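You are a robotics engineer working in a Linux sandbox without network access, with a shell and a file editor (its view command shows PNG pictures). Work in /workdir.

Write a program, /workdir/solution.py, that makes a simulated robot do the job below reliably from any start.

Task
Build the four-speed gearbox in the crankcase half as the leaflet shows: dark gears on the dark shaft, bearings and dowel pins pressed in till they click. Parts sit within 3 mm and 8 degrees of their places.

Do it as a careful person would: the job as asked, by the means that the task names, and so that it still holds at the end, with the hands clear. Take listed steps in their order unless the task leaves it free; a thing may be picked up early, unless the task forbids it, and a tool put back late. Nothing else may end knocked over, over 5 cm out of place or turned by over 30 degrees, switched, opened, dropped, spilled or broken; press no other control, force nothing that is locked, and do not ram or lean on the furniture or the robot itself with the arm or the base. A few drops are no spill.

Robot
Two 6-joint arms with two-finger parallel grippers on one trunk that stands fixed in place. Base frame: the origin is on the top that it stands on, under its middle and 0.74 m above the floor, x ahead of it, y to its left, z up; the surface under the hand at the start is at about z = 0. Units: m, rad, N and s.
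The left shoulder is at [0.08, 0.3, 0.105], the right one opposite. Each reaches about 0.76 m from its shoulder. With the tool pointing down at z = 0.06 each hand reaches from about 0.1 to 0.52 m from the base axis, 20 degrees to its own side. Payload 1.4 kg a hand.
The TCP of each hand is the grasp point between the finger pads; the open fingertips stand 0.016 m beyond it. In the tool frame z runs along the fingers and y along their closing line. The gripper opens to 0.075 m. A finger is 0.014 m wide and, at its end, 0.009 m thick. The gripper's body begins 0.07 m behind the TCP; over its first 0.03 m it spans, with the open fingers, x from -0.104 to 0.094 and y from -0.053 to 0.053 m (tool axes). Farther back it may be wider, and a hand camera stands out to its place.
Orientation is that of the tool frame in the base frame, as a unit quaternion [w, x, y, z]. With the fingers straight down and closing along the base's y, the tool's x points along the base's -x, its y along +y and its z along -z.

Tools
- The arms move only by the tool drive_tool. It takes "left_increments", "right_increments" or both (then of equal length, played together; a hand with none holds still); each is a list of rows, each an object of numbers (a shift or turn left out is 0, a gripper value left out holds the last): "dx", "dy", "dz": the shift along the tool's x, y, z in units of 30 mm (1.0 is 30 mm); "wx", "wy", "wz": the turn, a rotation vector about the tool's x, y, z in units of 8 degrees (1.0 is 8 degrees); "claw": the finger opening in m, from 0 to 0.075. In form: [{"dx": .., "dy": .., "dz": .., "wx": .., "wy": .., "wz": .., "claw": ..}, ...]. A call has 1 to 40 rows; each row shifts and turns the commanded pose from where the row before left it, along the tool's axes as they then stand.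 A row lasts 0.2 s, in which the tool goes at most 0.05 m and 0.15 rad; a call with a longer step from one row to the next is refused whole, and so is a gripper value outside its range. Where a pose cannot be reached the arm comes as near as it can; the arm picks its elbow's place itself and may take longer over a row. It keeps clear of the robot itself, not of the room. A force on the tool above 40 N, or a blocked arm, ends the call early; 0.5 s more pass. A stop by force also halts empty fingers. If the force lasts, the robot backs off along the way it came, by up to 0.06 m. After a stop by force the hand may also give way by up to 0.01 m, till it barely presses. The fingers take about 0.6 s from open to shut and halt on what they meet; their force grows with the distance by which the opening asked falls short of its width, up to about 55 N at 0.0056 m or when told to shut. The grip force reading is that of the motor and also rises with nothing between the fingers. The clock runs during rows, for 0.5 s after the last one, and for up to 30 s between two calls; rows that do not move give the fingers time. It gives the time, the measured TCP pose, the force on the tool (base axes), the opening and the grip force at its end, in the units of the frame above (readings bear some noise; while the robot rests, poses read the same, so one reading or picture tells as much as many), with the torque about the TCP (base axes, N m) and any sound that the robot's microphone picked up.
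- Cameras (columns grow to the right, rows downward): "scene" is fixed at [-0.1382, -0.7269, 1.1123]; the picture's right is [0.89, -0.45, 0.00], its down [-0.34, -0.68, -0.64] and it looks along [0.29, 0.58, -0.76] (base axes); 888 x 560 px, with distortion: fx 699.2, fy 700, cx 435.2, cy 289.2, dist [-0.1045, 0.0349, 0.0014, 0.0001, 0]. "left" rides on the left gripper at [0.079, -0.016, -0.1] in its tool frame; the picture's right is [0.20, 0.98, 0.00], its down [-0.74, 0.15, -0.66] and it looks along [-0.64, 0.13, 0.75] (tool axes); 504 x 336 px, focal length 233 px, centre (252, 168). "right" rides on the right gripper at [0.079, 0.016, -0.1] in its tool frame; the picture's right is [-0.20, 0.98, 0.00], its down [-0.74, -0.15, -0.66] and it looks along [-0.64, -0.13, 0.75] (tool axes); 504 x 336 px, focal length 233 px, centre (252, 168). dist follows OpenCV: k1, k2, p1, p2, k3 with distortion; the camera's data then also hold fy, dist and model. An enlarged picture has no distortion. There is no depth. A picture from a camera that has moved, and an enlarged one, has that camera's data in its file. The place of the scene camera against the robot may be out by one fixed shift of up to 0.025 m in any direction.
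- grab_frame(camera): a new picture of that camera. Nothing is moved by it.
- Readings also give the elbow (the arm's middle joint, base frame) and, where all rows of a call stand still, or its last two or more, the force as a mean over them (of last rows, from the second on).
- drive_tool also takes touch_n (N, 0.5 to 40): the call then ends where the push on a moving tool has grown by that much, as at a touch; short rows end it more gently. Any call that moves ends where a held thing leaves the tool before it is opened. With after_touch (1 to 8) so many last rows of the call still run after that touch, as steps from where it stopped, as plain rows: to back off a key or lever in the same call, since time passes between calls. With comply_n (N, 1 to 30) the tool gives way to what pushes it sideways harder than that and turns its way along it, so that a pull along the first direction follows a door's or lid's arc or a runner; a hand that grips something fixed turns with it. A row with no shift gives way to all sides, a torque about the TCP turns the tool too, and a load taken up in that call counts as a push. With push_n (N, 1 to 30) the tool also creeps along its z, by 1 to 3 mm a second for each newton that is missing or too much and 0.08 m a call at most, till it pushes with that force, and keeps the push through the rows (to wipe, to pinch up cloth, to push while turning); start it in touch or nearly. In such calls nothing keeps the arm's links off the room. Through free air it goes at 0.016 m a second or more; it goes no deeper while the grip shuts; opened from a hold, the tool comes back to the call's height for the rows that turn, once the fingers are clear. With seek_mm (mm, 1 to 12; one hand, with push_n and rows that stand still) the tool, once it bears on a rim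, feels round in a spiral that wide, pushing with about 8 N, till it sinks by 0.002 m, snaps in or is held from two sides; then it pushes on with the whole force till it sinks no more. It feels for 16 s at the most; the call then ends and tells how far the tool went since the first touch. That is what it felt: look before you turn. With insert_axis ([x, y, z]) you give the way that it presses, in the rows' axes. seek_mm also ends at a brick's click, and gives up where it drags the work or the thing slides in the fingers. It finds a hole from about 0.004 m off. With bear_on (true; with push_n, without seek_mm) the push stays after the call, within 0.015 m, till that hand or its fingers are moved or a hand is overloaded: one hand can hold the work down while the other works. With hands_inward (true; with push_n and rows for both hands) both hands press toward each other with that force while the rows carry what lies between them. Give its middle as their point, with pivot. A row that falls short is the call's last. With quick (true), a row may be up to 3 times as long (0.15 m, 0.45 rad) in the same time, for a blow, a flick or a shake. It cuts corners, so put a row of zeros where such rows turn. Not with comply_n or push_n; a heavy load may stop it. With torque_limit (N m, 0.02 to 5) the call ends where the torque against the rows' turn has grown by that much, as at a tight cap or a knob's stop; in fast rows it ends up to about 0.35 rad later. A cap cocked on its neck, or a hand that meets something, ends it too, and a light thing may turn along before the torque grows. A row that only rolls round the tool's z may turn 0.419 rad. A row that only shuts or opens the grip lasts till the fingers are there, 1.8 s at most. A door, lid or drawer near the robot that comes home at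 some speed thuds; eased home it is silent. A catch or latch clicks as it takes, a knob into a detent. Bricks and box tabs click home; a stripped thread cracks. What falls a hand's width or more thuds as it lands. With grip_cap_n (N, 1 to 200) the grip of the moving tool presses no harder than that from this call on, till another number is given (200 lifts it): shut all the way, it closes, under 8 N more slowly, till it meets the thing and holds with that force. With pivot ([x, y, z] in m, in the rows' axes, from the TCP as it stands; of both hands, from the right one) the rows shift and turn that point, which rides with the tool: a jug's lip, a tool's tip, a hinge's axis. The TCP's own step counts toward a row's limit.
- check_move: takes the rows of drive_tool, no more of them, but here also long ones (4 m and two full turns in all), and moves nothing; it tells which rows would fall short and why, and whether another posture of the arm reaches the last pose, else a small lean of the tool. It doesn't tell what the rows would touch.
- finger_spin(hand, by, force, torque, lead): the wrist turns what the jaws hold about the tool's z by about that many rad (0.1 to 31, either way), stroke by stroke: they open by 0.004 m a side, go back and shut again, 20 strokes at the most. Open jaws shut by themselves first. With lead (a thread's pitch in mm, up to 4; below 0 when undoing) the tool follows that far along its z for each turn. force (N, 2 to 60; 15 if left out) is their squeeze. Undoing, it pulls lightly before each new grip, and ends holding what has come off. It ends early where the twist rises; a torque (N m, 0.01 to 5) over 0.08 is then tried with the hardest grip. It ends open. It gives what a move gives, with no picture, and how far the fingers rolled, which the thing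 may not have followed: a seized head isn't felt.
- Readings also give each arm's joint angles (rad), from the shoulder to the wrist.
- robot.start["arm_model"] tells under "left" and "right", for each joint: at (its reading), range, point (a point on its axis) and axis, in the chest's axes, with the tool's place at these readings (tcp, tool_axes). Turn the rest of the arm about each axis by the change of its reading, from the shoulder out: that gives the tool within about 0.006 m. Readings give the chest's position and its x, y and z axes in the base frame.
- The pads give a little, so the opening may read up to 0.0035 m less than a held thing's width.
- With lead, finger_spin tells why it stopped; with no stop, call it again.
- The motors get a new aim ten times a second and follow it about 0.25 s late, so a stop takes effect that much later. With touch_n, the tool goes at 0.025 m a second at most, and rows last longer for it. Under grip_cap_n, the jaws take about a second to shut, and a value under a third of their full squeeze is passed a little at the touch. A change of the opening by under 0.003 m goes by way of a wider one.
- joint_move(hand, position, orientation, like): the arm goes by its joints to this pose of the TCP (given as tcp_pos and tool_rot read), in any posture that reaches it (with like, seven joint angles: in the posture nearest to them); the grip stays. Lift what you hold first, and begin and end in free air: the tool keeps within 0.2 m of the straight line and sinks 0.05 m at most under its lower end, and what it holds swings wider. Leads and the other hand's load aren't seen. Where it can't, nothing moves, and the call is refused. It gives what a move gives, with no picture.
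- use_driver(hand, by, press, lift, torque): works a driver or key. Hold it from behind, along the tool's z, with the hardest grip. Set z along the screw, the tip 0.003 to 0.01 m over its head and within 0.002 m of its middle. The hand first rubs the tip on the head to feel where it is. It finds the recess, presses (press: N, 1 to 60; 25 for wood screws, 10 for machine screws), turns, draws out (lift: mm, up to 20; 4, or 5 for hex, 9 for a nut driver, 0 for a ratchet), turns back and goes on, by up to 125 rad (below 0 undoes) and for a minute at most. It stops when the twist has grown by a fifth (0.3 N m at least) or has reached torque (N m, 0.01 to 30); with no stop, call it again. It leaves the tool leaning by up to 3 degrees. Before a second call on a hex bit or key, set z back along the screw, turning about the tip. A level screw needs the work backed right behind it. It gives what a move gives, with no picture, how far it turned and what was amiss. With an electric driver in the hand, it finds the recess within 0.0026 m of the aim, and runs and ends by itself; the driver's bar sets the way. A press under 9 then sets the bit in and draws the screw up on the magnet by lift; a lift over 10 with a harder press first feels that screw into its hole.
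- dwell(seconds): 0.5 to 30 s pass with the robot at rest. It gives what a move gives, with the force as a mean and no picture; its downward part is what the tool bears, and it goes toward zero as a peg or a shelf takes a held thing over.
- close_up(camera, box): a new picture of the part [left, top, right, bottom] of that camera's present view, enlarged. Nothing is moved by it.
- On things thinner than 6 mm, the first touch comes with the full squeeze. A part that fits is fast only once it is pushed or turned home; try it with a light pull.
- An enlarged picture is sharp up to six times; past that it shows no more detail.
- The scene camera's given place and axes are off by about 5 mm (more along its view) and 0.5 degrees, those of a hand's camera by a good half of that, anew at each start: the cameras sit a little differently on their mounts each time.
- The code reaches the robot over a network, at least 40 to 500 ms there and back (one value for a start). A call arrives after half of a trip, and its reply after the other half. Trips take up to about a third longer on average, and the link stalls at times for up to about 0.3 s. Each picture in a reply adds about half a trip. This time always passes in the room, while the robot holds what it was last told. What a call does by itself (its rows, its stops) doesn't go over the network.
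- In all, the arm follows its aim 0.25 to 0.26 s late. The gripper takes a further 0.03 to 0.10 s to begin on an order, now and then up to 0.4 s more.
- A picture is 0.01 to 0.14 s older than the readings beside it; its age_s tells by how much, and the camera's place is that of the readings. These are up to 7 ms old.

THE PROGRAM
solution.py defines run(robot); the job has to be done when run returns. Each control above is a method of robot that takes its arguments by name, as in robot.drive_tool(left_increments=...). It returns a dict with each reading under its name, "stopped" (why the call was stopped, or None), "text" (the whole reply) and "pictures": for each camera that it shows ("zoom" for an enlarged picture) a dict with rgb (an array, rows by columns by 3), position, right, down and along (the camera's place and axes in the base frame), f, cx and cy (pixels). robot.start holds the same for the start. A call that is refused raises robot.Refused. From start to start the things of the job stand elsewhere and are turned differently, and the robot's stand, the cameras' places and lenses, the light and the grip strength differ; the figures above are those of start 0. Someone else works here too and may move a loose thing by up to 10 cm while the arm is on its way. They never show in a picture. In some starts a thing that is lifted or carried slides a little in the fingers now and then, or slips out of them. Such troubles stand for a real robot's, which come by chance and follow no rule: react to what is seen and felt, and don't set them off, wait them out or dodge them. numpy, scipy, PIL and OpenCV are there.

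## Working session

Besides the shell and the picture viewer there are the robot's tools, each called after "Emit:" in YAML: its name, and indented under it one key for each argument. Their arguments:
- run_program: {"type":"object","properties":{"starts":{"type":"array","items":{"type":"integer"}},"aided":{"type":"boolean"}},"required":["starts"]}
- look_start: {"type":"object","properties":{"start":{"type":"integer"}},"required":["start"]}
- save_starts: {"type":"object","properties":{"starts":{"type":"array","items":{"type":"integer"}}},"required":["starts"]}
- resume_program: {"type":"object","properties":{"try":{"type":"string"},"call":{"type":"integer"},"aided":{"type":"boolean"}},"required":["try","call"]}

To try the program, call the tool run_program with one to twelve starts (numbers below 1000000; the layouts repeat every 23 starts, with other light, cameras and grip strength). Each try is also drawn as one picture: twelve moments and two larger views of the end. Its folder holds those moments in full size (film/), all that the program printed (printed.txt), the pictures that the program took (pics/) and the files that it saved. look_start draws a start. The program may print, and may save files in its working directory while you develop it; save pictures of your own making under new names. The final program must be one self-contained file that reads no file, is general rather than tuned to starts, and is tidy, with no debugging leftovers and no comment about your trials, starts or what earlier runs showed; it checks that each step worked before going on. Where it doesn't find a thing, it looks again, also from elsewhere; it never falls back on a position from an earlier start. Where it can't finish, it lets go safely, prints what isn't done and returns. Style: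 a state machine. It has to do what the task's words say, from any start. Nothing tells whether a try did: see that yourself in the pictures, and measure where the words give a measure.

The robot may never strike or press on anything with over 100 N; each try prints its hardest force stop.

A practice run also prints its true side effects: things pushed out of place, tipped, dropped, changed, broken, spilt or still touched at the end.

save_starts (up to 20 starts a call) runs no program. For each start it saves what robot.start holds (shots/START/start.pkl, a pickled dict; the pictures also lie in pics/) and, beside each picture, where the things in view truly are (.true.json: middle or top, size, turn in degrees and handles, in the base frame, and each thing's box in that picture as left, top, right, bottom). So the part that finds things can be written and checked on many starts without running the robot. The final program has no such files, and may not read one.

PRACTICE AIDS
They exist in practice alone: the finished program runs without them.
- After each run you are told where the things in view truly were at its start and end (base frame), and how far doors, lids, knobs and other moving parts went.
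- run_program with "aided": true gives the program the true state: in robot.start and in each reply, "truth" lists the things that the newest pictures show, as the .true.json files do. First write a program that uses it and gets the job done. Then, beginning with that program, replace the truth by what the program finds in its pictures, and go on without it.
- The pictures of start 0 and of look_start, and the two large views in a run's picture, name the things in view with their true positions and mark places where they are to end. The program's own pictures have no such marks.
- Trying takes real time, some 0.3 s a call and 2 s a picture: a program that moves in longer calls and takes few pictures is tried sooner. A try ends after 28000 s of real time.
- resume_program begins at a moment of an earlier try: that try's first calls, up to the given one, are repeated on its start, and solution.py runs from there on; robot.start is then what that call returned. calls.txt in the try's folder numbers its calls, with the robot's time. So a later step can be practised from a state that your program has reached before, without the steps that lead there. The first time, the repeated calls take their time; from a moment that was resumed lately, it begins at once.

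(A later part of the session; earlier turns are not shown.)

```bash
cd /workdir && cat src/e_arm.py
```

```text
# ---------------------------------------------------------------- the robot

DOWN = about(1, np.pi)
JOINT_LOW = np.array([-2.583, -1.535, 0.035, -1.535, 0.035, -2.059])
JOINT_HIGH = np.array([3.019, 2.059, 3.054, 1.535, 3.106, 2.059])
UPPER_ARM, FOREARM, WRIST, TOOL = 0.264, np.array([0.245, 0, 0.06]), 0.074, np.array([0.044, 0, 0.1662])
WIDEST = 0.075
TIP_BACK, TIP_FRONT, TIP = -6.5 * MM, 5.3 * MM, 16.7 * MM


def shoulder(side):
    return np.array([0.06, 0.3 * side, 0.105])


def links(side, joints):
    """The frames of the upper arm, the forearm, the wrist and the tool."""
    q = np.moveaxis(joints, -1, 0)
    upper = pose(shoulder(side)) @ about(2, -side * q[0]) @ pose([0.02, 0, 0]) @ about(1, q[1])
    fore = upper @ pose(UPPER_ARM * UP) @ about(1, q[2] - np.pi / 2)
    wrist = fore @ pose(FOREARM) @ about(1, q[3] - np.pi / 2) @ pose(-WRIST * UP)
    return upper, fore, wrist, wrist @ about(0, side * (q[4] - np.pi / 2)) @ about(2, side * q[5]) @ DOWN @ pose(TOOL)


def solve(side, frames):
    """The joint angles for these tool frames; not a number where they are out of reach."""
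    x, y, z = np.moveaxis(apply(frames, -TOOL) - shoulder(side), -1, 0)
    yaw = np.arctan2(y, x)
    hand = about(2, -yaw) @ frames @ DOWN
    pitch = np.arctan2(hand[..., 0, 2], hand[..., 2, 2])
    out, up, reach = np.hypot(x, y) - 0.02 + WRIST * np.sin(pitch), z + WRIST * np.cos(pitch), np.linalg.norm(FOREARM)
    cosine = (out ** 2 + up ** 2 - UPPER_ARM ** 2 - reach ** 2) / (2 * UPPER_ARM * reach)
    bend = np.arccos(np.where(np.abs(cosine) <= 1, cosine, np.nan))
    lift = np.arctan2(out, up) - np.arctan2(reach * np.sin(bend), UPPER_ARM + reach * cosine)
    elbow = bend + np.arctan2(FOREARM[2], FOREARM[0])
    return np.stack([-side * yaw, lift, elbow, pitch + np.pi - lift - elbow,
                     np.pi / 2 - side * np.arcsin(np.clip(hand[..., 1, 2], -1, 1)),
                     side * np.arctan2(hand[..., 1, 0], hand[..., 1, 1])], -1)


def joint_room(joints):
    """How far a posture is from the nearest joint limit or from the stretched elbow."""
    room = np.minimum(joints - JOINT_LOW, JOINT_HIGH - joints).min(-1)
    return np.nan_to_num(np.minimum(room, 0.5 * (joints[..., 2] - 0.45)), nan=-1.0)


class Fingers:
    """The two fingers as the hand camera sees them, in the tool frame."""
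    SECTIONS = [(15.3, -5.5, 3.3), (-12, -31, 8), (-45, -75, 22), (-61, -95, 25)]
    middle = np.zeros(3)
    grain, teeth = 0.5 * MM, 0

    def __init__(self, opening):
        self.half = opening / 2 / MM
        self.pieces = [Convex([(x, side * (self.half + y), z) for z, back, thick in pair
                               for x in (back, 5) for y in (0, thick)])
                       for side in (-1, 1) for pair in zip(self.SECTIONS, self.SECTIONS[1:])]

    def edges(self, eye):
        curves = []
        for side in (-1, 1):
            lines = [[(4.7, 3.3, 13.8), (4.7, 8.0, -12), (4.7, 22.1, -45.2)], [(5, 1, 15.3), (5, 2.4, 15.3)]]
            if side * eye[1] < (self.half - 2) * MM:
                lines += [[(3.5, 0, 14.5), (-4.5, 0, 14.5)], [(-9.9, 0, 11.8), (-42, 1.4, -25.2)]]
            if abs(eye[1] - side * self.half * MM) > 2 * MM:
                lines.append([(4.7, 0, 13.8), (4.7, 2.3, -35.2)])
            curves += [polyline((np.array(line) + [0, self.half, 0]) * [MM, side * MM, MM], 1.2 * MM) for line in lines]
        return joined(curves)

    def hides(self, points, eye, margin):
        return np.any([piece.hides(points, eye, margin) for piece in self.pieces], 0)


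class Calibration:
    """Learns from things seen with the hand camera how far the arm truly is from its readings.

    Its values are the joints' offsets and gains, the wrist's sag, the stand's pose and a local rest at the tool."""
    REST = np.array([0, 0.4, 1.3, 1.4, np.pi / 2, 0])
    LOCAL = np.r_[[1.0 * MM] * 3, [0.3 * DEG] * 3]
    SPREAD = np.r_[np.array([0.6, 0.5, 0.5, 2.5, 1.8, 2.5] + [0.5] * 6 + [1.0]) * DEG,
                   np.array([18, 18, 4]) * MM, np.array([0.4, 0.7, 0.4]) * DEG, LOCAL]

    def __init__(self, side):
        self.side, self.values, self.covariance = side, np.zeros(len(self.SPREAD)), np.diag(self.SPREAD ** 2)
        self.learnt_at = None

    def offsets(self, joints, values):
        offsets = values[:6] + values[6:12] * np.sin(joints - self.REST)
        offsets[..., 3] += values[12] * np.sin(joints[..., 1:4].sum(-1))
        return offsets

    def stand(self, values):
        return nudged(pose(shoulder(self.side)), values[13:19]) @ pose(-shoulder(self.side))

    def tool(self, joints, values=None):
        joints, values = np.asarray(joints), self.values if values is None else values
        return nudged(self.stand(values) @ links(self.side, joints + self.offsets(joints, values))[-1], values[19:])

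    def joints(self, frames):
        local = nudged(np.eye(4), self.values[19:])
        true = solve(self.side, inverse(self.stand(self.values)) @ frames @ inverse(local))
        return true - self.offsets(true - self.offsets(true, self.values), self.values)

    def learn(self, joints, seen, expected, noise):
        """A Kalman update: the thing with this pose in the tool frame stands at expected."""
        def miss(values):
            return twist_between(expected, self.tool(joints, values) @ seen)
        if self.learnt_at is not None:
            kept = np.r_[np.ones(19), np.full(6, 0.95 * np.exp(-np.linalg.norm(joints - self.learnt_at) / 0.25))]
            self.values = self.values * kept
            self.covariance = self.covariance * np.outer(kept, kept) + np.diag((1 - kept ** 2) * self.SPREAD ** 2)
        values = self.values
        for _ in range(2):
            slope = np.stack([(miss(values + 1e-6 * step) - miss(values)) / 1e-6 for step in np.eye(len(values))], 1)
            surprise = miss(values) + slope @ (self.values - values)
            total = slope @ self.covariance @ slope.T + noise
            excess = max(0.0, surprise @ np.linalg.solve(total, surprise) / 12 - 1)
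            covariance = self.covariance + np.diag(np.r_[np.zeros(19), excess * self.LOCAL ** 2])
            gain = covariance @ slope.T @ np.linalg.inv(slope @ covariance @ slope.T + noise)
            values = self.values - gain @ surprise
        self.values, self.covariance, self.learnt_at = values, covariance - gain @ slope @ covariance, joints


class Interrupted(Exception):
    """A move ended early."""


def row(twist):
    return dict(zip(("dx", "dy", "dz", "wx", "wy", "wz"), map(float, twist / np.repeat([0.03, 8 * DEG], 3))))


class Arm:
    """One arm with its gripper and camera. Frames are in the bench frame, as calibrated so far.

    A joint moves only once its aim leads it by more than a dead band, whose middle and width are learnt on the way;
    at the shoulder both grow with the arm's reach."""
    STIFFNESS = np.array([80, 80, 80, 40, 15, 15.0])
    LEVERS = np.array([0.4, 0.35, 0.35, 0.24, 0.17, 0.05])
    PROBES = 1e-6 * np.vstack([np.zeros(6), np.eye(6)])
    SHOULDER, FINE = 1, [1, 3, 4]

    def __init__(self, robot, name):
        self.robot, self.name, self.side = robot, name, 1 if name == "left" else -1
        self.calibration = Calibration(self.side)
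        self.clicked = self.popped = False
        self.load, self.friction = 0.0, 2.5
        self.note(robot.start)
        self.commanded = self.reading
        self.sag, self.band = np.array([0, -4, -3, 0, 0, 0]) * 1e-3, np.array([5, 19, 15, 14, 11, 10]) * 1e-3
        self.lens = View(robot.start["pictures"][name])
        self.stated_mount = inverse(self.commanded) @ self.lens.pose
        self.mount = self.stated_mount

    def note(self, reply):
        w, x, y, z = reply[self.name + "_tool_rot"]
        tool = pose(reply[self.name + "_tcp_pos"], Rotation.from_quat([x, y, z, w]).as_matrix())
        self.posture = list(map(float, reply[self.name + "_joint angles"]))
        self.joints = np.nanmean([solve(self.side, tool), np.delete(self.posture, 2)], 0)
        self.opening = reply[self.name + "_gripper_width"]
        self.force = np.array(reply.get(self.name + "_mean force") or reply[self.name + "_wrist_force"])
        heard = str(reply.get("heard"))
        self.clicked = self.clicked or "snap" in heard or "click" in heard
        self.popped = self.popped or "pop" in heard

    @property
    def reading(self):
        return links(self.side, self.joints)[-1]

    @property
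    def tool(self):
        return self.calibration.tool(self.joints)

    @property
    def aim(self):
        return solve(self.side, self.commanded)

    @property
    def foot(self):
        return self.calibration.stand(self.calibration.values) @ pose(shoulder(self.side))

    def joints_for(self, frames):
        return self.calibration.joints(frames)

    def slopes(self, point):
        """How a point of the tool moves with each joint."""
        places = apply(self.calibration.tool(self.joints + self.PROBES), point)
        return (places[1:] - places[0]) / 1e-6

    def strain(self, joints):
        """By how much each joint's sag and dead band are scaled in a posture."""
        reach = np.linalg.norm((links(self.side, joints)[2][:3, 3] - shoulder(self.side))[:2])
        return np.where(np.arange(6) == self.SHOULDER, max(reach / 0.33, 0.45), 1.0)

    def balanced(self, joints):
        """The aim that holds a posture against sag and load, in the middle of the dead bands."""
        heights = links(self.side, joints + self.PROBES)[-1][:, 2, 3]
        return joints + self.sag * self.strain(joints) + self.load * (heights[1:] - heights[0]) / 1e-6 / self.STIFFNESS

    def anchor(self):
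        """Makes the present pose the commanded one, which the robot changes untold where it stops or falls short."""
        reading = self.reading
        x, y, z, w = Rotation.from_matrix(reading[:3, :3]).as_quat().tolist()
        with suppress(self.robot.Refused):
            self.note(self.robot.joint_move(hand=self.name, position=reading[:3, 3].tolist(), orientation=[w, x, y, z],
                                            like=self.posture))
            self.commanded = reading

    def reaches(self, frame):
        """Asks the robot whether it would go straight to a frame."""
        twist = twist_between(self.commanded, links(self.side, self.joints_for(frame))[-1])
        return "fall short" not in self.robot.check_move(**{self.name + "_increments": [row(twist)]})["text"]

    def send(self, rows):
        reply = self.robot.drive_tool(**{self.name + "_increments": rows})
        self.note(reply)
        if reply["stopped"]:
            self.commanded = self.reading
            raise Interrupted(reply["stopped"])

    def command(self, aims, opening=None, rest=1):
        """Takes the commanded pose through these joint postures, in steps as fine as the robot takes them."""
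        rows, commanded = [], self.commanded
        for end in links(self.side, np.array(aims))[-1]:
            twist = twist_between(commanded, end)
            count = int(max(np.linalg.norm(twist[:3]) / 0.049, np.linalg.norm(twist[3:]) / 0.148)) + 1
            for station in between(commanded, end, np.arange(1, count + 1) / count):
                step = twist_between(commanded, station).round(4)
                commanded = nudged(commanded, step)
                rows.append((row(step), commanded))
        rows += [({}, commanded) for _ in range(rest)]
        if opening is not None:
            rows[0][0]["claw"] = float(min(opening, WIDEST))
        for first in range(0, len(rows), 40):
            batch = rows[first:first + 40]
            try:
                self.send([increments for increments, _ in batch])
            except self.robot.Refused as refusal:
                raise Interrupted(str(refusal)) from refusal
            self.commanded = batch[-1][1]

    def follow(self, path, opening=None, rest=1, free=True, leading=None):
        """Drives through postures, leading each joint by its dead band; free tells that nothing should be touched."""
        start = last = self.joints
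        if leading is None:
            leading = np.clip((self.aim - self.balanced(start)) / (self.band * self.strain(start)), -1, 1)
        aims, turn = [], start
        for joints in path:
            turn = np.where((joints - last) * (last - turn) < 0, last, turn)
            leading = np.clip(leading + (joints - last) * self.LEVERS / (0.3 * MM), -1, 1)
            aims.append(self.balanced(joints) + self.band * self.strain(joints) * leading)
            last = joints
        self.command(aims, opening, rest)
        if self_room(self.side, np.array(aims), hand_balls(self.side, self.opening)).min() < 4 * MM:
            self.anchor()
        if free:
            self.check_free(last)
            surprise = np.clip((last - self.joints) / self.strain(last), -0.008, 0.008) * (np.abs(leading) == 1)
            telling = ((self.joints - turn) * leading > 0.004) | (surprise * leading > 0.003)
            self.sag = np.clip(self.sag + 0.25 * surprise * telling, -0.025, 0.025)
            self.band = np.clip(self.band + 0.12 * surprise * leading * telling, 0.002, 0.035)

    def check_free(self, goal):
        """Makes sure that the tool has reached a posture and feels no more than the usual friction."""
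        force, limit = np.linalg.norm(self.force), 5 + 3.5 * self.friction
        self.friction += 0.1 * (min(force, limit) - self.friction)
        if force > limit or np.linalg.norm((links(self.side, goal)[-1] - self.reading)[:3, 3]) > 0.025:
            raise Interrupted("something holds the hand back")

    def line(self, goal, stride=0.01, **options):
        """Moves the tool straight to a frame."""
        twist = twist_between(self.tool, goal)
        count = int(max(np.linalg.norm(twist[:3]), 0.2 * np.linalg.norm(twist[3:])) / stride) + 1
        path = self.joints_for(between(self.tool, goal, np.arange(1, count + 1) / count))
        if np.isnan(path).any() or joint_room(path[-1]) < -0.1:
            raise Interrupted("out of reach")
        self.follow(np.clip(path, JOINT_LOW + 0.02, JOINT_HIGH - 0.02), **options)

    def nudge(self, change, rows=1, free=True):
        """Turns some joints, while friction holds the others still."""
        self.follow(self.joints + np.outer(np.arange(1, rows + 1) / rows, change), free=free, leading=np.sign(change))

    def fine_change(self, point, target):
        """The turns of shoulder and wrist that bring a point of the tool to a target, and how far each moves it."""
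        slopes, change = self.slopes(point), np.zeros(6)
        change[self.FINE] = np.linalg.solve(slopes[self.FINE].T, target - apply(self.tool, point))
        return change, np.abs(change) * np.linalg.norm(slopes, axis=1)

    def centre(self, point, target, height, tolerance, tries=7, free=True):
        """Brings a point of the tool to a height over a target, so that the shoulder alone would take it there."""
        for _ in range(tries):
            change, ways = self.fine_change(point, target)
            lift = self.slopes(point)[self.SHOULDER, 2]
            change[self.SHOULDER] += height / lift
            ways[self.SHOULDER] = abs(change[self.SHOULDER] * lift)
            amiss = ways > np.where(np.arange(6) == self.SHOULDER, tolerance[1], tolerance[0])
            if not amiss.any():
                return True
            self.nudge(change * amiss, free=free)
        return False

    def lower(self, point, height, free=False):
        """Takes a point of the tool down or up to a height with the shoulder alone, which keeps it over its place."""
        way = height - apply(self.tool, point)[2]
        change = np.eye(6)[self.SHOULDER] * way / self.slopes(point)[self.SHOULDER, 2]
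        self.nudge(change, int(abs(way) / (2.5 * MM)) + 1, free)

    def bear(self, newtons):
        """Stretches the soft joints so that the fingertips press straight down with this force."""
        change = self.slopes(TIP * UP) @ (self.force - newtons * UP) / self.STIFFNESS
        self.command(self.aim + np.outer([0.33, 0.67, 1], change))

    def ease(self):
        """Takes back what the arm presses with."""
        for _ in range(3):
            self.command([self.balanced(self.joints)], rest=0)
            if np.linalg.norm(self.force) < 6:
                break

    def press(self, gently=False):
        """Presses down ever harder till something clicks."""
        for newtons in (10, 15) if gently else (10, 16, 22, 27):
            if not self.clicked:
                self.bear(newtons)
        self.ease()

    def grip(self, opening):
        self.send([{"claw": float(min(opening, WIDEST))}])

    def look(self, points=None):
        """A picture from the resting hand's camera, enlarged round these points if they are given."""
        for _ in range(2):
            self.lens.pose = self.tool @ self.mount
            view = take_picture(self.robot, self.name, self.lens, points)
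            drift = twist_between(self.reading @ self.stated_mount, view.pose)
            if np.linalg.norm(drift[:3]) < 1.8 * MM:
                break
            self.send([{}])
        self.stated_mount = nudged(self.stated_mount, 0.2 * np.clip(drift, -1.8 * MM, 1.8 * MM))
        self.joints = solve(self.side, view.pose @ inverse(self.stated_mount))
        view.pose, view.blockers = self.tool @ self.mount, [(Fingers(self.opening), self.tool)]
        return view

    def find_fingers(self):
        """Measures where the camera truly sits from the outline of the fingers."""
        for view in (self.lens, self.look()):
            view.pose, view.blockers = self.mount, []
            fit = locate(view, Fingers(self.opening), np.eye(4), [4 * MM] * 3 + [0.3 * DEG] * 3, 8 * MM)
            if fit.quality > 0.55:
                self.mount = inverse(fit.frame) @ self.mount
                return

    def learn(self, view, fit, expected, doubt):
        """Improves the calibration by a fit of a thing known to be at expected, give or take doubt along and about
        the bench's axes. The view and the fit move along."""
        before, axes = self.tool, np.kron(np.eye(2), expected[:3, :3])
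        noise = np.linalg.inv(fit.information + np.diag([1e3] * 3 + [1.0] * 3)) + axes.T @ np.diag(np.square(doubt)) @ axes
        self.calibration.learn(self.joints, inverse(before) @ fit.frame, expected, noise)
        change = self.tool @ inverse(before)
        fit.frame = change @ fit.frame
        view.pose, view.blockers[0] = change @ view.pose, (Fingers(self.opening), self.tool)


def take_picture(robot, camera, whole, points):
    """The camera's picture, enlarged as far as these points allow; whole is a full view from the same place."""
    if points is not None:
        pixels = np.clip(whole.project(np.asarray(points)), 0, whole.size)
        low, high = pixels.min(0), pixels.max(0)
        share = max(((high - low) / whole.size).max(), 1 / 6)
        if share < 0.9:
            corner = np.clip((low + high - share * whole.size) / 2, 0, (1 - share) * whole.size)
            box = [int(round(value)) for value in (*corner, *(corner + share * whole.size))]
            return View(robot.close_up(camera=camera, box=box)["pictures"]["zoom"])
    return View(robot.grab_frame(camera=camera)["pictures"][camera])
```

```bash
cd /workdir && cat src/j_job.py
```

```text
# ---------------------------------------------------------------- the job

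class State(Enum):
    SURVEY = auto()
    SEARCH = auto()
    CHOOSE = auto()
    APPROACH = auto()
    GRASP = auto()
    CARRY = auto()
    ALIGN = auto()
    ENTER = auto()
    INSERT = auto()
    RELEASE = auto()
    PRESS = auto()
    CHECK = auto()
    SET_DOWN = auto()
    INSPECT = auto()
    STRAIGHTEN = auto()
    RESEAT = auto()
    RECOVER = auto()
    RETIRE = auto()
    DONE = auto()


class Job:
    """The state machine: each state is a method that returns the next state."""
    FOLDED = (-0.6, -0.3, 1.1, 1.5)
    OUT_OF_VIEW = [(-1.8, 0.12, 1.4, 1.25), FOLDED, (0.4, 0.12, 1.4, 1.25)]
    TAPS = [radius * MM * np.array([np.cos(2.4 * tap), np.sin(2.4 * tap), 0])
            for tap, radius in enumerate([0, 0, 1.2, 1.4, 1.6, 1.8, 2.0, 2.3, 2.6, 2.9, 3.2, 3.5])]
    PATIENCE = 14

    def __init__(self, robot):
        self.robot, self.bench = robot, Bench()
        self.hands = self.bench.arms = [Hand(robot, name, self.bench) for name in ("left", "right")]
        self.lookout = Lookout(robot, self.bench)
        self.steps, self.placed, self.refuted, self.loosened, self.faults = leaflet_steps(), [], [], [], []
        self.hand = self.plan = self.goal = self.unseen = self.askew = self.broken_off = None
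        self.tries = self.taps = self.setbacks = self.presses = 0
        self.lost, self.short, self.sure = {}, 0.0, False

    def run(self):
        state = State.SURVEY
        while state is not State.DONE:
            try:
                state = getattr(self, state.name.lower())()
            except (Interrupted, self.robot.Refused):
                self.tries += 1
                self.broken_off = self.broken_off if state is State.RECOVER else state
                state = State.RECOVER if self.tries < 2 * self.PATIENCE else State.DONE
        for fault in [f"{step.kind} ({step.hole}) is not in place" for step in self.steps] + self.faults:
            print(f"Not done: {fault}.")

    @property
    def step(self):
        return self.steps[0]

    # ---- the two arms

    def park(self, posture=FOLDED):
        """Brings both arms to a posture well above the bench."""
        joints = np.array([*posture, np.pi / 2, 0])
        for hand in sorted(self.hands, key=lambda hand: hand is not self.hand):
            if np.abs(hand.joints - joints).max() > 0.1:
                self.hand = hand
                hand.travel(joints)
        self.hand = None

    def use(self, hand):
        """Makes this the working hand; on its first use it takes its bearings from the case."""
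        if hand is not self.hand:
            self.park()
            self.hand = hand
        if hand.calibration.learnt_at is None:
            hand.overlook(apply(self.bench.case, CASE.middle))
            hand.find_fingers()
            hand.sight_case(0.05)
            hand.sight_case()

    # ---- finding things

    def wanted(self):
        return [step.kind for step in self.steps]

    def missing(self, strict=False):
        """The kinds of which too few are known; strictly, a lost part counts only where it is seen convincingly."""
        found = [part.name for part in self.bench.loose if convincing(part) or not (strict and part.name in self.lost)]
        return [name for name in KINDS if found.count(name) < self.wanted().count(name)]

    def doubted(self, find):
        """Whether closer looks have twice refuted such a find."""
        return sum(find.name == part.name and np.linalg.norm(find.place - part.place) < 0.01 for part in self.refuted) > 1

    def take_stock(self, finds):
        """Adds finds to the loose parts, keeping as many of each kind as are still wanted."""
        bench, finds = self.bench, [find for find in finds if not self.doubted(find)]
        if all(name in self.missing() for name in IN_HOLDER):
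            pair = paired([find for find in finds if find.in_holder])
            finds = [find for find in finds if not find.in_holder] + pair
            if pair:
                along = about(2, heading(pair[1].place - pair[0].place))
                bench.holder = pose(pair[0].place) @ along @ pose([0.082, -0.012, 0])
        finds = [find for find in finds if not any(
            part.in_holder and np.linalg.norm(find.place - part.place) < 0.02 for part in bench.loose)]
        parts = distinct(bench.loose + finds)
        bench.loose = [part for name in KINDS
                       for part in [part for part in parts if part.name == name][:self.wanted().count(name)]]

    def from_hand(self, middle, turn=0.0, beyond=0.0):
        """Takes the nearer hand over a place, or beyond it for a steeper view; gives that hand and the place."""
        self.use(min(self.hands, key=lambda hand: np.linalg.norm(middle - hand.foot[:3, 3]) - 0.12 * (hand is self.hand)))
        try:
            self.hand.overlook(middle + [beyond, 0, 0], turn)
        except Interrupted:
            self.hand.anchor()
        return self.hand, [middle]

    def rounds(self):
        """Ever wider rounds of looks, each a camera and the places that it looks at: where the part was lost and into
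        the case, from the scene camera, and from the hands at whatever has not been seen yet and behind the case."""
        case, clue = apply(self.bench.case, CASE.middle) * [1, 1, 0], self.lost.get(self.step.kind)
        places = grid((0.06, case[1] - 0.45), (0.62, case[1] + 0.42))[::5, ::5].reshape(-1, 3)
        self.unseen = places = places[self.bench.room(places) > 5 * MM]
        clues = [] if clue is None else [clue, case] if np.linalg.norm(clue - case) < 0.25 else [clue]
        for middle, turn in product(clues, (0, 0.9, -0.9)):
            yield self.from_hand(middle, turn)
        for posture in self.OUT_OF_VIEW:
            self.park(posture)
            yield self.lookout, self.lookout.tiles()
        for turn in (0, 0.6):
            middle = case
            while len(self.unseen) > 2:
                gains = (np.linalg.norm(self.unseen - self.unseen[:, None], axis=-1) < 0.11).sum(1)
                middle = self.unseen[np.argmax(gains / (0.5 + np.linalg.norm(self.unseen - middle, axis=1)))]
                self.unseen = self.unseen[np.linalg.norm(self.unseen - middle, axis=1) > 0.05]
                yield self.from_hand(middle, turn)
            for side in (-0.06, 0.06):
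                yield self.from_hand(case + [0.1, side, 0], turn * np.sign(side), 0.1)
            self.unseen = places

    def survey(self):
        """Finds the case and the card, with the arms swung out of the scene camera's way."""
        for posture in self.OUT_OF_VIEW:
            self.park(posture)
            if self.lookout.find_case() and self.lookout.find_card():
                return State.SEARCH
        return State.RETIRE if self.bench.card is None else State.SEARCH

    def scan(self, camera, middle):
        """The missing parts that a camera shows round a place."""
        def look(points):
            view = camera.look(points)
            view.blockers += self.bench.fixed_blockers()
            return view
        view, unseen = look(box(pose(middle), camera.SPAN, 0.04)), self.unseen
        self.unseen = unseen[~(view.sees(unseen) & view.sees(unseen + 0.02 * UP) & (np.abs(unseen - middle).max(1) < 0.17))]
        hunted = {name for name, clue in self.lost.items()
                  if camera is not self.lookout and clue is not None and np.linalg.norm(clue - middle) < 0.25}
        return detect(look, view, grid(middle - 0.18, middle + 0.18), self.bench, self.missing(strict=True),
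                      set(self.wanted()), set(self.lost), hunted)

    def search(self):
        """Looks for the parts that are not yet known: at first for all of them, later for those that are needed next."""
        first = self.unseen is None
        if not first:
            self.lost.setdefault(self.step.kind, None)
        for number, (camera, middles) in enumerate(self.rounds()):
            self.take_stock([find for middle in middles for find in self.scan(camera, middle)])
            missing = self.missing(strict=number < 5)
            if not missing or not (first or self.step.kind in missing):
                break
            self.lost = {name: None for name in missing if KINDS[name].shape.height > 0.05} | self.lost
        return State.CHOOSE if first or self.candidates() else State.RETIRE

    def refute(self, part, place):
        """Forgets a part that is not as it seemed to be."""
        self.bench.loose = [other for other in self.bench.loose
                            if other is not part and not (part.in_holder and other.in_holder)]
        self.refuted.append(Part(part.name, pose(place)))
        self.lost[part.name] = place

    def candidates(self):
        return [part for part in self.bench.loose if part.name == self.step.kind]

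    # ---- fetching a part

    def choose(self):
        """Picks the part, the hand and the hold for the next step."""
        if not self.steps:
            return State.INSPECT
        self.tries += 1
        if self.tries > self.PATIENCE:
            return State.RETIRE
        if not self.candidates():
            return State.SEARCH
        self.plan = plan_step(self.bench, self.step, self.candidates(), self.hand)
        if self.tries < 6:
            self.plan = self.clearing() or self.plan
        if self.plan.cost > HOPELESS:
            if not self.unbar():
                self.refute(self.plan.part, self.plan.part.place)
            return State.CHOOSE
        self.use(self.plan.hand)
        return State.APPROACH

    def clearing(self):
        """A plan to move another loose part away first, if there is one that stands in the hand's way or, before the
        first shaft goes in, one that the gearbox would hem in."""
        parts = in_the_way(self.bench, self.plan.part)
        for part in parts + (hemmed_in(self.bench, self.steps) if self.step.kind == "main shaft" else []):
            plan = plan_step(self.bench, self.steps[self.wanted().index(part.name)], [part], self.hand, early=True)
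            if plan.cost < HOPELESS:
                return plan
        return None

    def unbar(self):
        """Forgets which tool poses have failed; tells whether there were any."""
        barred = any(hand.barred for hand in self.hands)
        for hand in self.hands:
            hand.barred = []
        return barred

    def approach(self):
        """Goes above the part and makes sure that it is there and of the right kind."""
        hand, part = self.hand, self.plan.part
        hand.anchor()
        hand.travel(hand.joints_for(raised(self.plan.pick, pick_rise(part))), pick_opening(part.kind))
        place = part.place
        view = hand.sight_loose(part, first=True)
        others = [] if view is None else [examine(view, rival) for rival in rivals(view, part, set(self.wanted()))]
        others = [other for other in others if other.evidence > 1.1 * part.evidence]
        if view is None or others:
            self.refute(part, place)
            self.take_stock(others)
            return State.SEARCH if part.name in self.missing() else State.CHOOSE
        if np.linalg.norm(part.place - place) > 0.015:
            return State.CHOOSE
        if not hand.reaches(self.plan.pick):
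            raise Interrupted("the robot would be in its own way")
        return State.GRASP

    def grasp(self):
        """Brings the fingers round the part, grips it and lifts it."""
        hand, plan, part = self.hand, self.plan, self.plan.part
        tips, rise = TIP * UP, pick_rise(part) - 0.014
        hand.line(raised(plan.pick, rise))
        hand.centre(tips, apply(raised(plan.pick, rise), tips), 0, (1.5 * MM, 4 * MM))
        hand.line(raised(plan.pick, 4 * MM), stride=0.007)
        if hand.could_see(part) and hand.sight_loose(part, first=False) is None:
            if part.propped:
                self.refute(part, part.place)
            raise Unseen("the part between the fingers")
        hand.centre(tips, apply(plan.pick, tips), 0, (1 * MM, 0.8 * MM))
        hand.grip(0)
        if not -4.5 * MM < hand.opening - part.kind.width < (4.5 if part.shape.teeth else 1.5) * MM:
            raise Interrupted("the grip is not the part's width")
        self.bench.loose.remove(part)
        self.goal, self.taps, self.setbacks = None, 0, 0
        hand.take(part)
        hand.rise(LOOK_RISE)
        with suppress(Unseen):
            hand.sight_held()
        return State.CARRY if plan.stop is None else State.SET_DOWN

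    def set_down(self):
        """Puts the held part on a free place on the bench, to be gripped anew."""
        hand, part = self.hand, self.hand.part
        options = []
        for stop in [self.plan.stop or part, *stops_for(self.bench, part)]:
            rating = rate_loose(hand, stop, hand.hold[None], part, 0.1)
            costs = rating.cost[0] + 30 * (rating.short[0] > drop_allowed(stop)) + 5 * (stop is not self.plan.stop)
            options += zip(costs, rating.frames, rating.short[0])
        _, self.goal, short = min(options, key=lambda option: option[0])
        hand.travel(hand.joints_for(self.tool_at(short + LOOK_RISE)))
        with suppress(Unseen):
            hand.sight_held()
        hand.line(self.tool_at(short + 4 * MM), stride=6 * MM)
        hand.line(self.tool_at(short - 3 * MM), stride=2 * MM, free=False)
        part.frame = Part(part.name, self.goal).resting(hand.part_with().frame)
        self.bench.loose.append(part)
        hand.let_go(pick_rise(part))
        return State.CHOOSE

    # ---- building it in

    def tool_at(self, height, centre=None):
        """The tool frame that has the held part this high above its goal, and over another centre if one is given."""
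        frame = raised(self.goal, height)
        if centre is not None:
            frame[:2, 3] = centre[:2]
        return frame @ inverse(self.hand.hold)

    def height(self):
        """How far the held part's foot is above its goal."""
        return (self.hand.tool @ self.hand.carried - self.goal)[2, 3]

    def shaft(self, hole):
        return next(part for part in self.bench.built if part.name == hole + " shaft")

    def mouth(self):
        """The middle of the hole's rim or of the shaft's end."""
        if self.step.threaded:
            shaft = self.shaft(self.step.hole)
            return apply(shaft.frame, shaft.shape.height * UP)
        return apply(self.goal, self.step.depth * UP)

    def lookout_frame(self):
        """Where the hand stops above the mouth: aside, so as to see a shaft's end or to keep off tall neighbours."""
        hand, frame = self.hand, self.tool_at(self.step.depth + LOOK_RISE)
        if self.step.threaded:
            away = unit((self.mouth() - (frame @ hand.mount)[:3, 3]) * [1, 1, 0])
            shifts = np.outer([1, 0.5, 0], away * (hand.part.shape.radius - 8 * MM))
        else:
            shifts = np.vstack([np.zeros(3), circle(0.01, 0, np.inf)[0]])
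        frames = np.array([pose(shift) @ frame for shift in shifts])
        clear = np.minimum(clearance(self.bench, frames, hand.balls()), 8 * MM if self.step.threaded else 0.02)
        return frames[np.argmax(clear + np.minimum(joint_room(hand.joints_for(frames)), 0.02))]

    def carry(self):
        """Takes the part above its place, and measures the case, the hold and the shaft anew."""
        hand, step, hold = self.hand, self.step, self.hand.hold
        rating = rate_step(hand, step, hold[None], 1.5 * MM)
        turning = 0 if self.goal is None else np.linalg.norm(rating.frames - self.goal, axis=(1, 2))
        spin = np.argmin(rating.cost[0] + 2 * turning)
        if rating.cost[0, spin] > HOPELESS:
            return State.SET_DOWN
        self.goal, self.short = rating.frames[spin], rating.short[0, spin]
        hand.travel(hand.joints_for(self.lookout_frame()))
        if not hand.sight_case():
            raise Unseen("the case")
        view = hand.sight_held(box(pose(self.mouth()), 0.012, -0.02))
        if np.linalg.norm(twist_between(hold, hand.hold) * np.repeat([1, 0.04], 3)) > 3 * MM and self.tries < self.PATIENCE:
            self.tries += 1
            return State.CARRY
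        if step.threaded:
            measure_lean(view, self.shaft(step.hole), self.shaft(step.hole).frame)
        if np.linalg.norm((apply(hand.tool, hand.hold[:3, 3]) - self.mouth())[:2]) > 5 * MM:
            hand.line(self.tool_at(step.depth + LOOK_RISE - 5 * MM, self.mouth()))
        hand.line(self.tool_at(step.depth + HOVER, self.mouth()), stride=6 * MM)
        return State.ALIGN

    def align(self):
        """Brings the held part over the mouth; after a miss it aims a little to one side."""
        hand, target = self.hand, self.mouth() + self.TAPS[self.taps]
        hand.centre(hand.hold[:3, 3], target, HOVER, (1.5 * MM, 2.5 * MM))
        for look in range(3):
            if not hand.sight_case():
                raise Unseen("the case")
            if look == 0 and self.taps:
                hand.sight_held()
            before = hand.tool
            hand.centre(hand.hold[:3, 3], target, HOVER, (0.6 * MM, 2.5 * MM))
            if np.linalg.norm(twist_between(before, hand.tool)[:3]) < 2 * MM:
                break
        return State.ENTER

    def enter(self):
        """Lowers the part gently and feels whether it goes in."""
        hand, step, foot, mouth = self.hand, self.step, self.hand.hold[:3, 3], self.mouth()
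        entered = step.depth - np.clip(0.6 * (step.depth - self.short + MARGIN), 1.7 * MM, 2.5 * MM)
        hand.clicked = False
        for depth in (7 * MM, 10 * MM, 13 * MM):
            hand.lower(foot, mouth[2] - depth)
            if self.height() < entered:
                return State.INSERT
            if hand.force[2] > 4:
                break
        return self.back_off()

    def back_off(self):
        """Lifts a part off the rim that it has met, for another try."""
        hand = self.hand
        hand.lower(hand.hold[:3, 3], self.mouth()[2] + HOVER)
        self.taps += 1
        if self.taps == len(self.TAPS):
            raise Interrupted("the part does not enter")
        if self.taps % 3 and not self.step.threaded:
            return State.ALIGN
        hand.rise(LOOK_RISE - HOVER)
        return State.CARRY

    def insert(self):
        """Takes the part down as far as the hand can follow it."""
        hand, step, slight = self.hand, self.step, self.hand.part.kind.slight
        if step.threaded:
            hand.line(self.tool_at(step.depth - 0.016, self.mouth()), stride=4 * MM, free=False)
        if not step.pressed:
            hand.line(self.tool_at(self.short - 2 * MM * (self.short < MM)), stride=5 * MM, free=False)
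        elif self.short < 2 * MM:
            hand.press(gently=slight)
        elif slight:
            for height in (2 * MM, -0.5 * MM, -3 * MM):
                if self.height() > 4 * MM:
                    hand.lower(hand.hold[:3, 3], self.goal[2, 3] + height)
        if slight and not hand.clicked and self.height() > 4.5 * MM:
            return self.back_off()
        if not step.threaded and not step.pressed and self.height() > self.short + 3 * MM:
            hand.bear(10)
            hand.ease()
            if self.height() > self.short + 3 * MM:
                raise Interrupted("the shaft sticks")
        return State.RELEASE

    def count_as_built(self, part, sure):
        """Notes a part as in its place; sure tells that it was felt to go in and, if it is a pressed one, heard."""
        part.frame = pose(self.goal[:3, 3], upright(part.frame)[:3, :3])
        self.bench.built.append(part)
        self.sure, self.presses = sure, 0

    def release(self):
        """Lets go of the part, and notes how far above its home that was."""
        hand, step, self.short = self.hand, self.step, self.height()
        self.count_as_built(hand.part_with(), hand.clicked or not step.pressed)
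        hand.let_go(max(step.depth - self.short, 0) + pick_rise(self.bench.built[-1]) - 8 * MM)
        return State.CHECK if self.sure else State.PRESS

    def fingers_on(self, part, seat, holds, opening, rise, penalties):
        """Takes the hand that is best for it above a part in the case; gives the tool frame for that part's seat."""
        sights = apply(self.bench.case, CASE.rim[0][::20])
        ratings = [rate(hand, seat, holds, opening, rise, sights, 3 * MM, part) for hand in self.hands]
        costs = np.array([rating.cost + penalties + 3 * (hand is not self.hand) for hand, rating in zip(self.hands, ratings)])
        which, hold, spin = np.unravel_index(np.argmin(costs), costs.shape)
        if not np.isfinite(costs.min()):
            raise Interrupted("there is no room for the hand")
        hand, frame = self.hands[which], ratings[which].frames[spin] @ inverse(holds[hold])
        self.use(hand)
        hand.travel(hand.joints_for(raised(frame, rise)), opening)
        if not hand.sight_case():
            hand.barred.append(frame)
            raise Unseen("the case")
        return frame

    def push_home(self, step, part, rise):
        """Presses on a part, which may sit up to rise above its home, with the fingertips."""
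        opening, tips = 0.021 if step.threaded else 0.0 if part.kind.tall else 0.012, TIP * UP
        frame = self.fingers_on(part, self.bench.case @ step.spot, pressing_holds(part.kind), opening, rise + 0.012,
                                (TILTS[:, None] / (12 * DEG)) ** 2)
        hand = self.hand
        hand.clicked = False
        try:
            hand.line(raised(frame, rise), free=False)
            hand.centre(tips, apply(frame, tips), rise, (1 * MM, 2.5 * MM), free=False)
            if step.threaded:
                hand.line(frame, stride=5 * MM, free=False)
            else:
                hand.lower(tips, apply(frame, tips)[2])
            hand.press()
        finally:
            self.sure = self.sure or hand.clicked
        hand.rise(rise + 5 * MM)

    def press(self):
        """Presses the part home."""
        part = self.bench.built[-1]
        self.presses += 1
        self.push_home(self.step, part, self.step.depth)
        self.hand.rise(0.02)
        self.hand.travel(self.hand.joints, pick_opening(part.kind))
        return State.CHECK

    def check(self):
        """Looks whether the part is home, if need be from other sides too."""
        hand, step, part = self.hand, self.step, self.bench.built[-1]
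        felt, seen = self.sure and (step.pressed or step.threaded and self.short < 2.5 * MM), None
        for turn in (None, 0.6, -0.6):
            if turn is not None:
                hand.overlook(part.place, turn)
            seen = hand.sight_built(part, step.depth) if hand.sight_case() else None
            if seen is not None or felt:
                break
        if seen is None and not felt and (part.kind.tall or not self.sure):
            self.lost[part.name] = self.bench.built.pop().place
            return State.SEARCH
        high = seen is not None and (seen - part.frame)[2, 3] > (7 if step.threaded else 3) * MM
        if not felt and (high or step.pressed):
            if self.presses < (2 if step.threaded else 3):
                return State.PRESS
            self.faults.append(f"{step.kind} ({step.hole}) {'seems to sit high' if high else 'was not heard to click'}")
        self.placed.append((self.steps.pop(0), part))
        self.tries, self.presses = 0, 0
        self.unbar()
        return State.CHOOSE

    # ---- finishing

    def inspect(self):
        """Looks whether the two stacks, the kick shaft and the drum still stand in their places, and straight."""
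        self.use(self.hand or self.hands[0])
        hand, offsets = self.hand, []
        unseen = [(step, part) for step, part in self.placed if part.name in ("bronze bush", "kick shaft", "shift drum")]
        for turn in np.roll([0.5, -0.5, 0], self.presses + self.tries):
            if unseen:
                hand.overlook(apply(self.bench.case, CASE.middle), turn)
            for step, part in list(unseen) if unseen and hand.sight_case() else []:
                seen, seat = hand.sight_built(part, 0), self.bench.case @ step.spot
                if seen is not None:
                    unseen.remove((step, part))
                    offsets.append(((apply(seen, part.shape.middle) - seat[:3, 3]) * [1, 1, 0], part, seat))
        if not offsets:
            raise Unseen("the gearbox")
        for step, part in unseen:
            if part.kind.tall:
                return self.redo(step, part)
        self.askew = max(offsets, key=lambda entry: np.linalg.norm(entry[0]))
        if np.linalg.norm(self.askew[0]) > (1.6 if self.presses < 3 else 2.6) * MM:
            if self.presses < 6:
                return State.STRAIGHTEN
            self.faults.append(f"{self.askew[1].name} stands askew")
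        if not any(hand.popped for hand in self.hands) or self.presses >= 6:
            return State.RETIRE
        self.loosened = [(step, part) for step, part in self.placed if part.kind.tall]
        return State.RESEAT

    def redo(self, step, part):
        """Takes up a step again whose part has left its place."""
        self.placed.remove((step, part))
        self.bench.built.remove(part)
        self.steps.append(step)
        self.lost[part.name] = part.place
        return State.SEARCH

    def reseat(self):
        """After something was heard to pop out of its seat, presses the shafts and the pins home once more."""
        for hand in self.hands:
            hand.popped = False
        while self.loosened:
            self.push_home(*self.loosened.pop(0), 6 * MM)
        self.presses += 1
        return State.INSPECT

    def straighten(self):
        """Grips a leaning part where it stands, brings it upright and lets go."""
        (offset, part, seat), tips = self.askew, TIP * UP
        self.presses += 1
        across = np.cos(heading(seat[:2, 0]) + SPINS - heading(offset)) ** 2
        aside = pose(offset * max(part.kind.grip / part.shape.middle[2], 1))
        frame = self.fingers_on(part, aside @ seat, holds_of(part), pick_opening(part.kind), pick_rise(part),
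                                6 * across + ((TILTS[:, None] - 8 * DEG) / (18 * DEG)) ** 2)
        hand, rise = self.hand, pick_rise(part) - 0.014
        hand.line(raised(frame, rise))
        hand.centre(tips, apply(frame, tips), rise, (1.5 * MM, 4 * MM))
        hand.line(raised(frame, 2 * MM), stride=0.007)
        hand.sight_case()
        hand.grip(0)
        hand.line(inverse(aside) @ frame, stride=3 * MM, free=False)
        hand.centre(tips, apply(inverse(aside) @ frame, tips), 0, (0.6 * MM, 5 * MM), tries=3, free=False)
        hand.grip(pick_opening(part.kind))
        hand.rise(pick_rise(part))
        return State.INSPECT

    def recover(self):
        """Frees the hand after a move was broken off, and goes on from what it still holds."""
        hand, state = self.hand, self.broken_off
        if hand is None:
            return State.SURVEY if self.bench.card is None else State.CHOOSE
        with suppress(Interrupted):
            hand.send([{}])
        slipped = hand.part is not None and not hand.holding
        if slipped:
            part = hand.part_with()
            if self.goal is not None and self.plan.stop is None and np.linalg.norm((part.frame - self.goal)[:2, 3]) < 8 * MM:
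                self.count_as_built(part, False)
            else:
                self.lost[part.name] = part.place
        elif state in (State.APPROACH, State.GRASP) and hand.part is None:
            hand.barred.append(self.plan.pick)
        elif hand.holding and self.goal is not None:
            hand.barred.append(self.tool_at(0))
        if not hand.holding:
            hand.grip(hand.opening + 2 * RELEASE_PLAY if hand.opening > 4 * MM else 0.024)
        with suppress(Interrupted):
            hand.rise(0.03)
        hand.anchor()
        self.taps = 0
        if hand.holding:
            self.setbacks += 1
            return State.CARRY if self.plan.stop is None and self.setbacks < 3 else State.SET_DOWN
        if state is State.RETIRE or self.tries > self.PATIENCE:
            return State.RETIRE
        if self.bench.card is None:
            return State.SURVEY
        if len(self.bench.built) > len(self.placed):
            return State.CHECK
        return State.SEARCH if slipped else State.RESEAT if self.loosened else State.CHOOSE

    def retire(self):
        self.park()
        return State.DONE


def run(robot):
    Job(robot).run()
```

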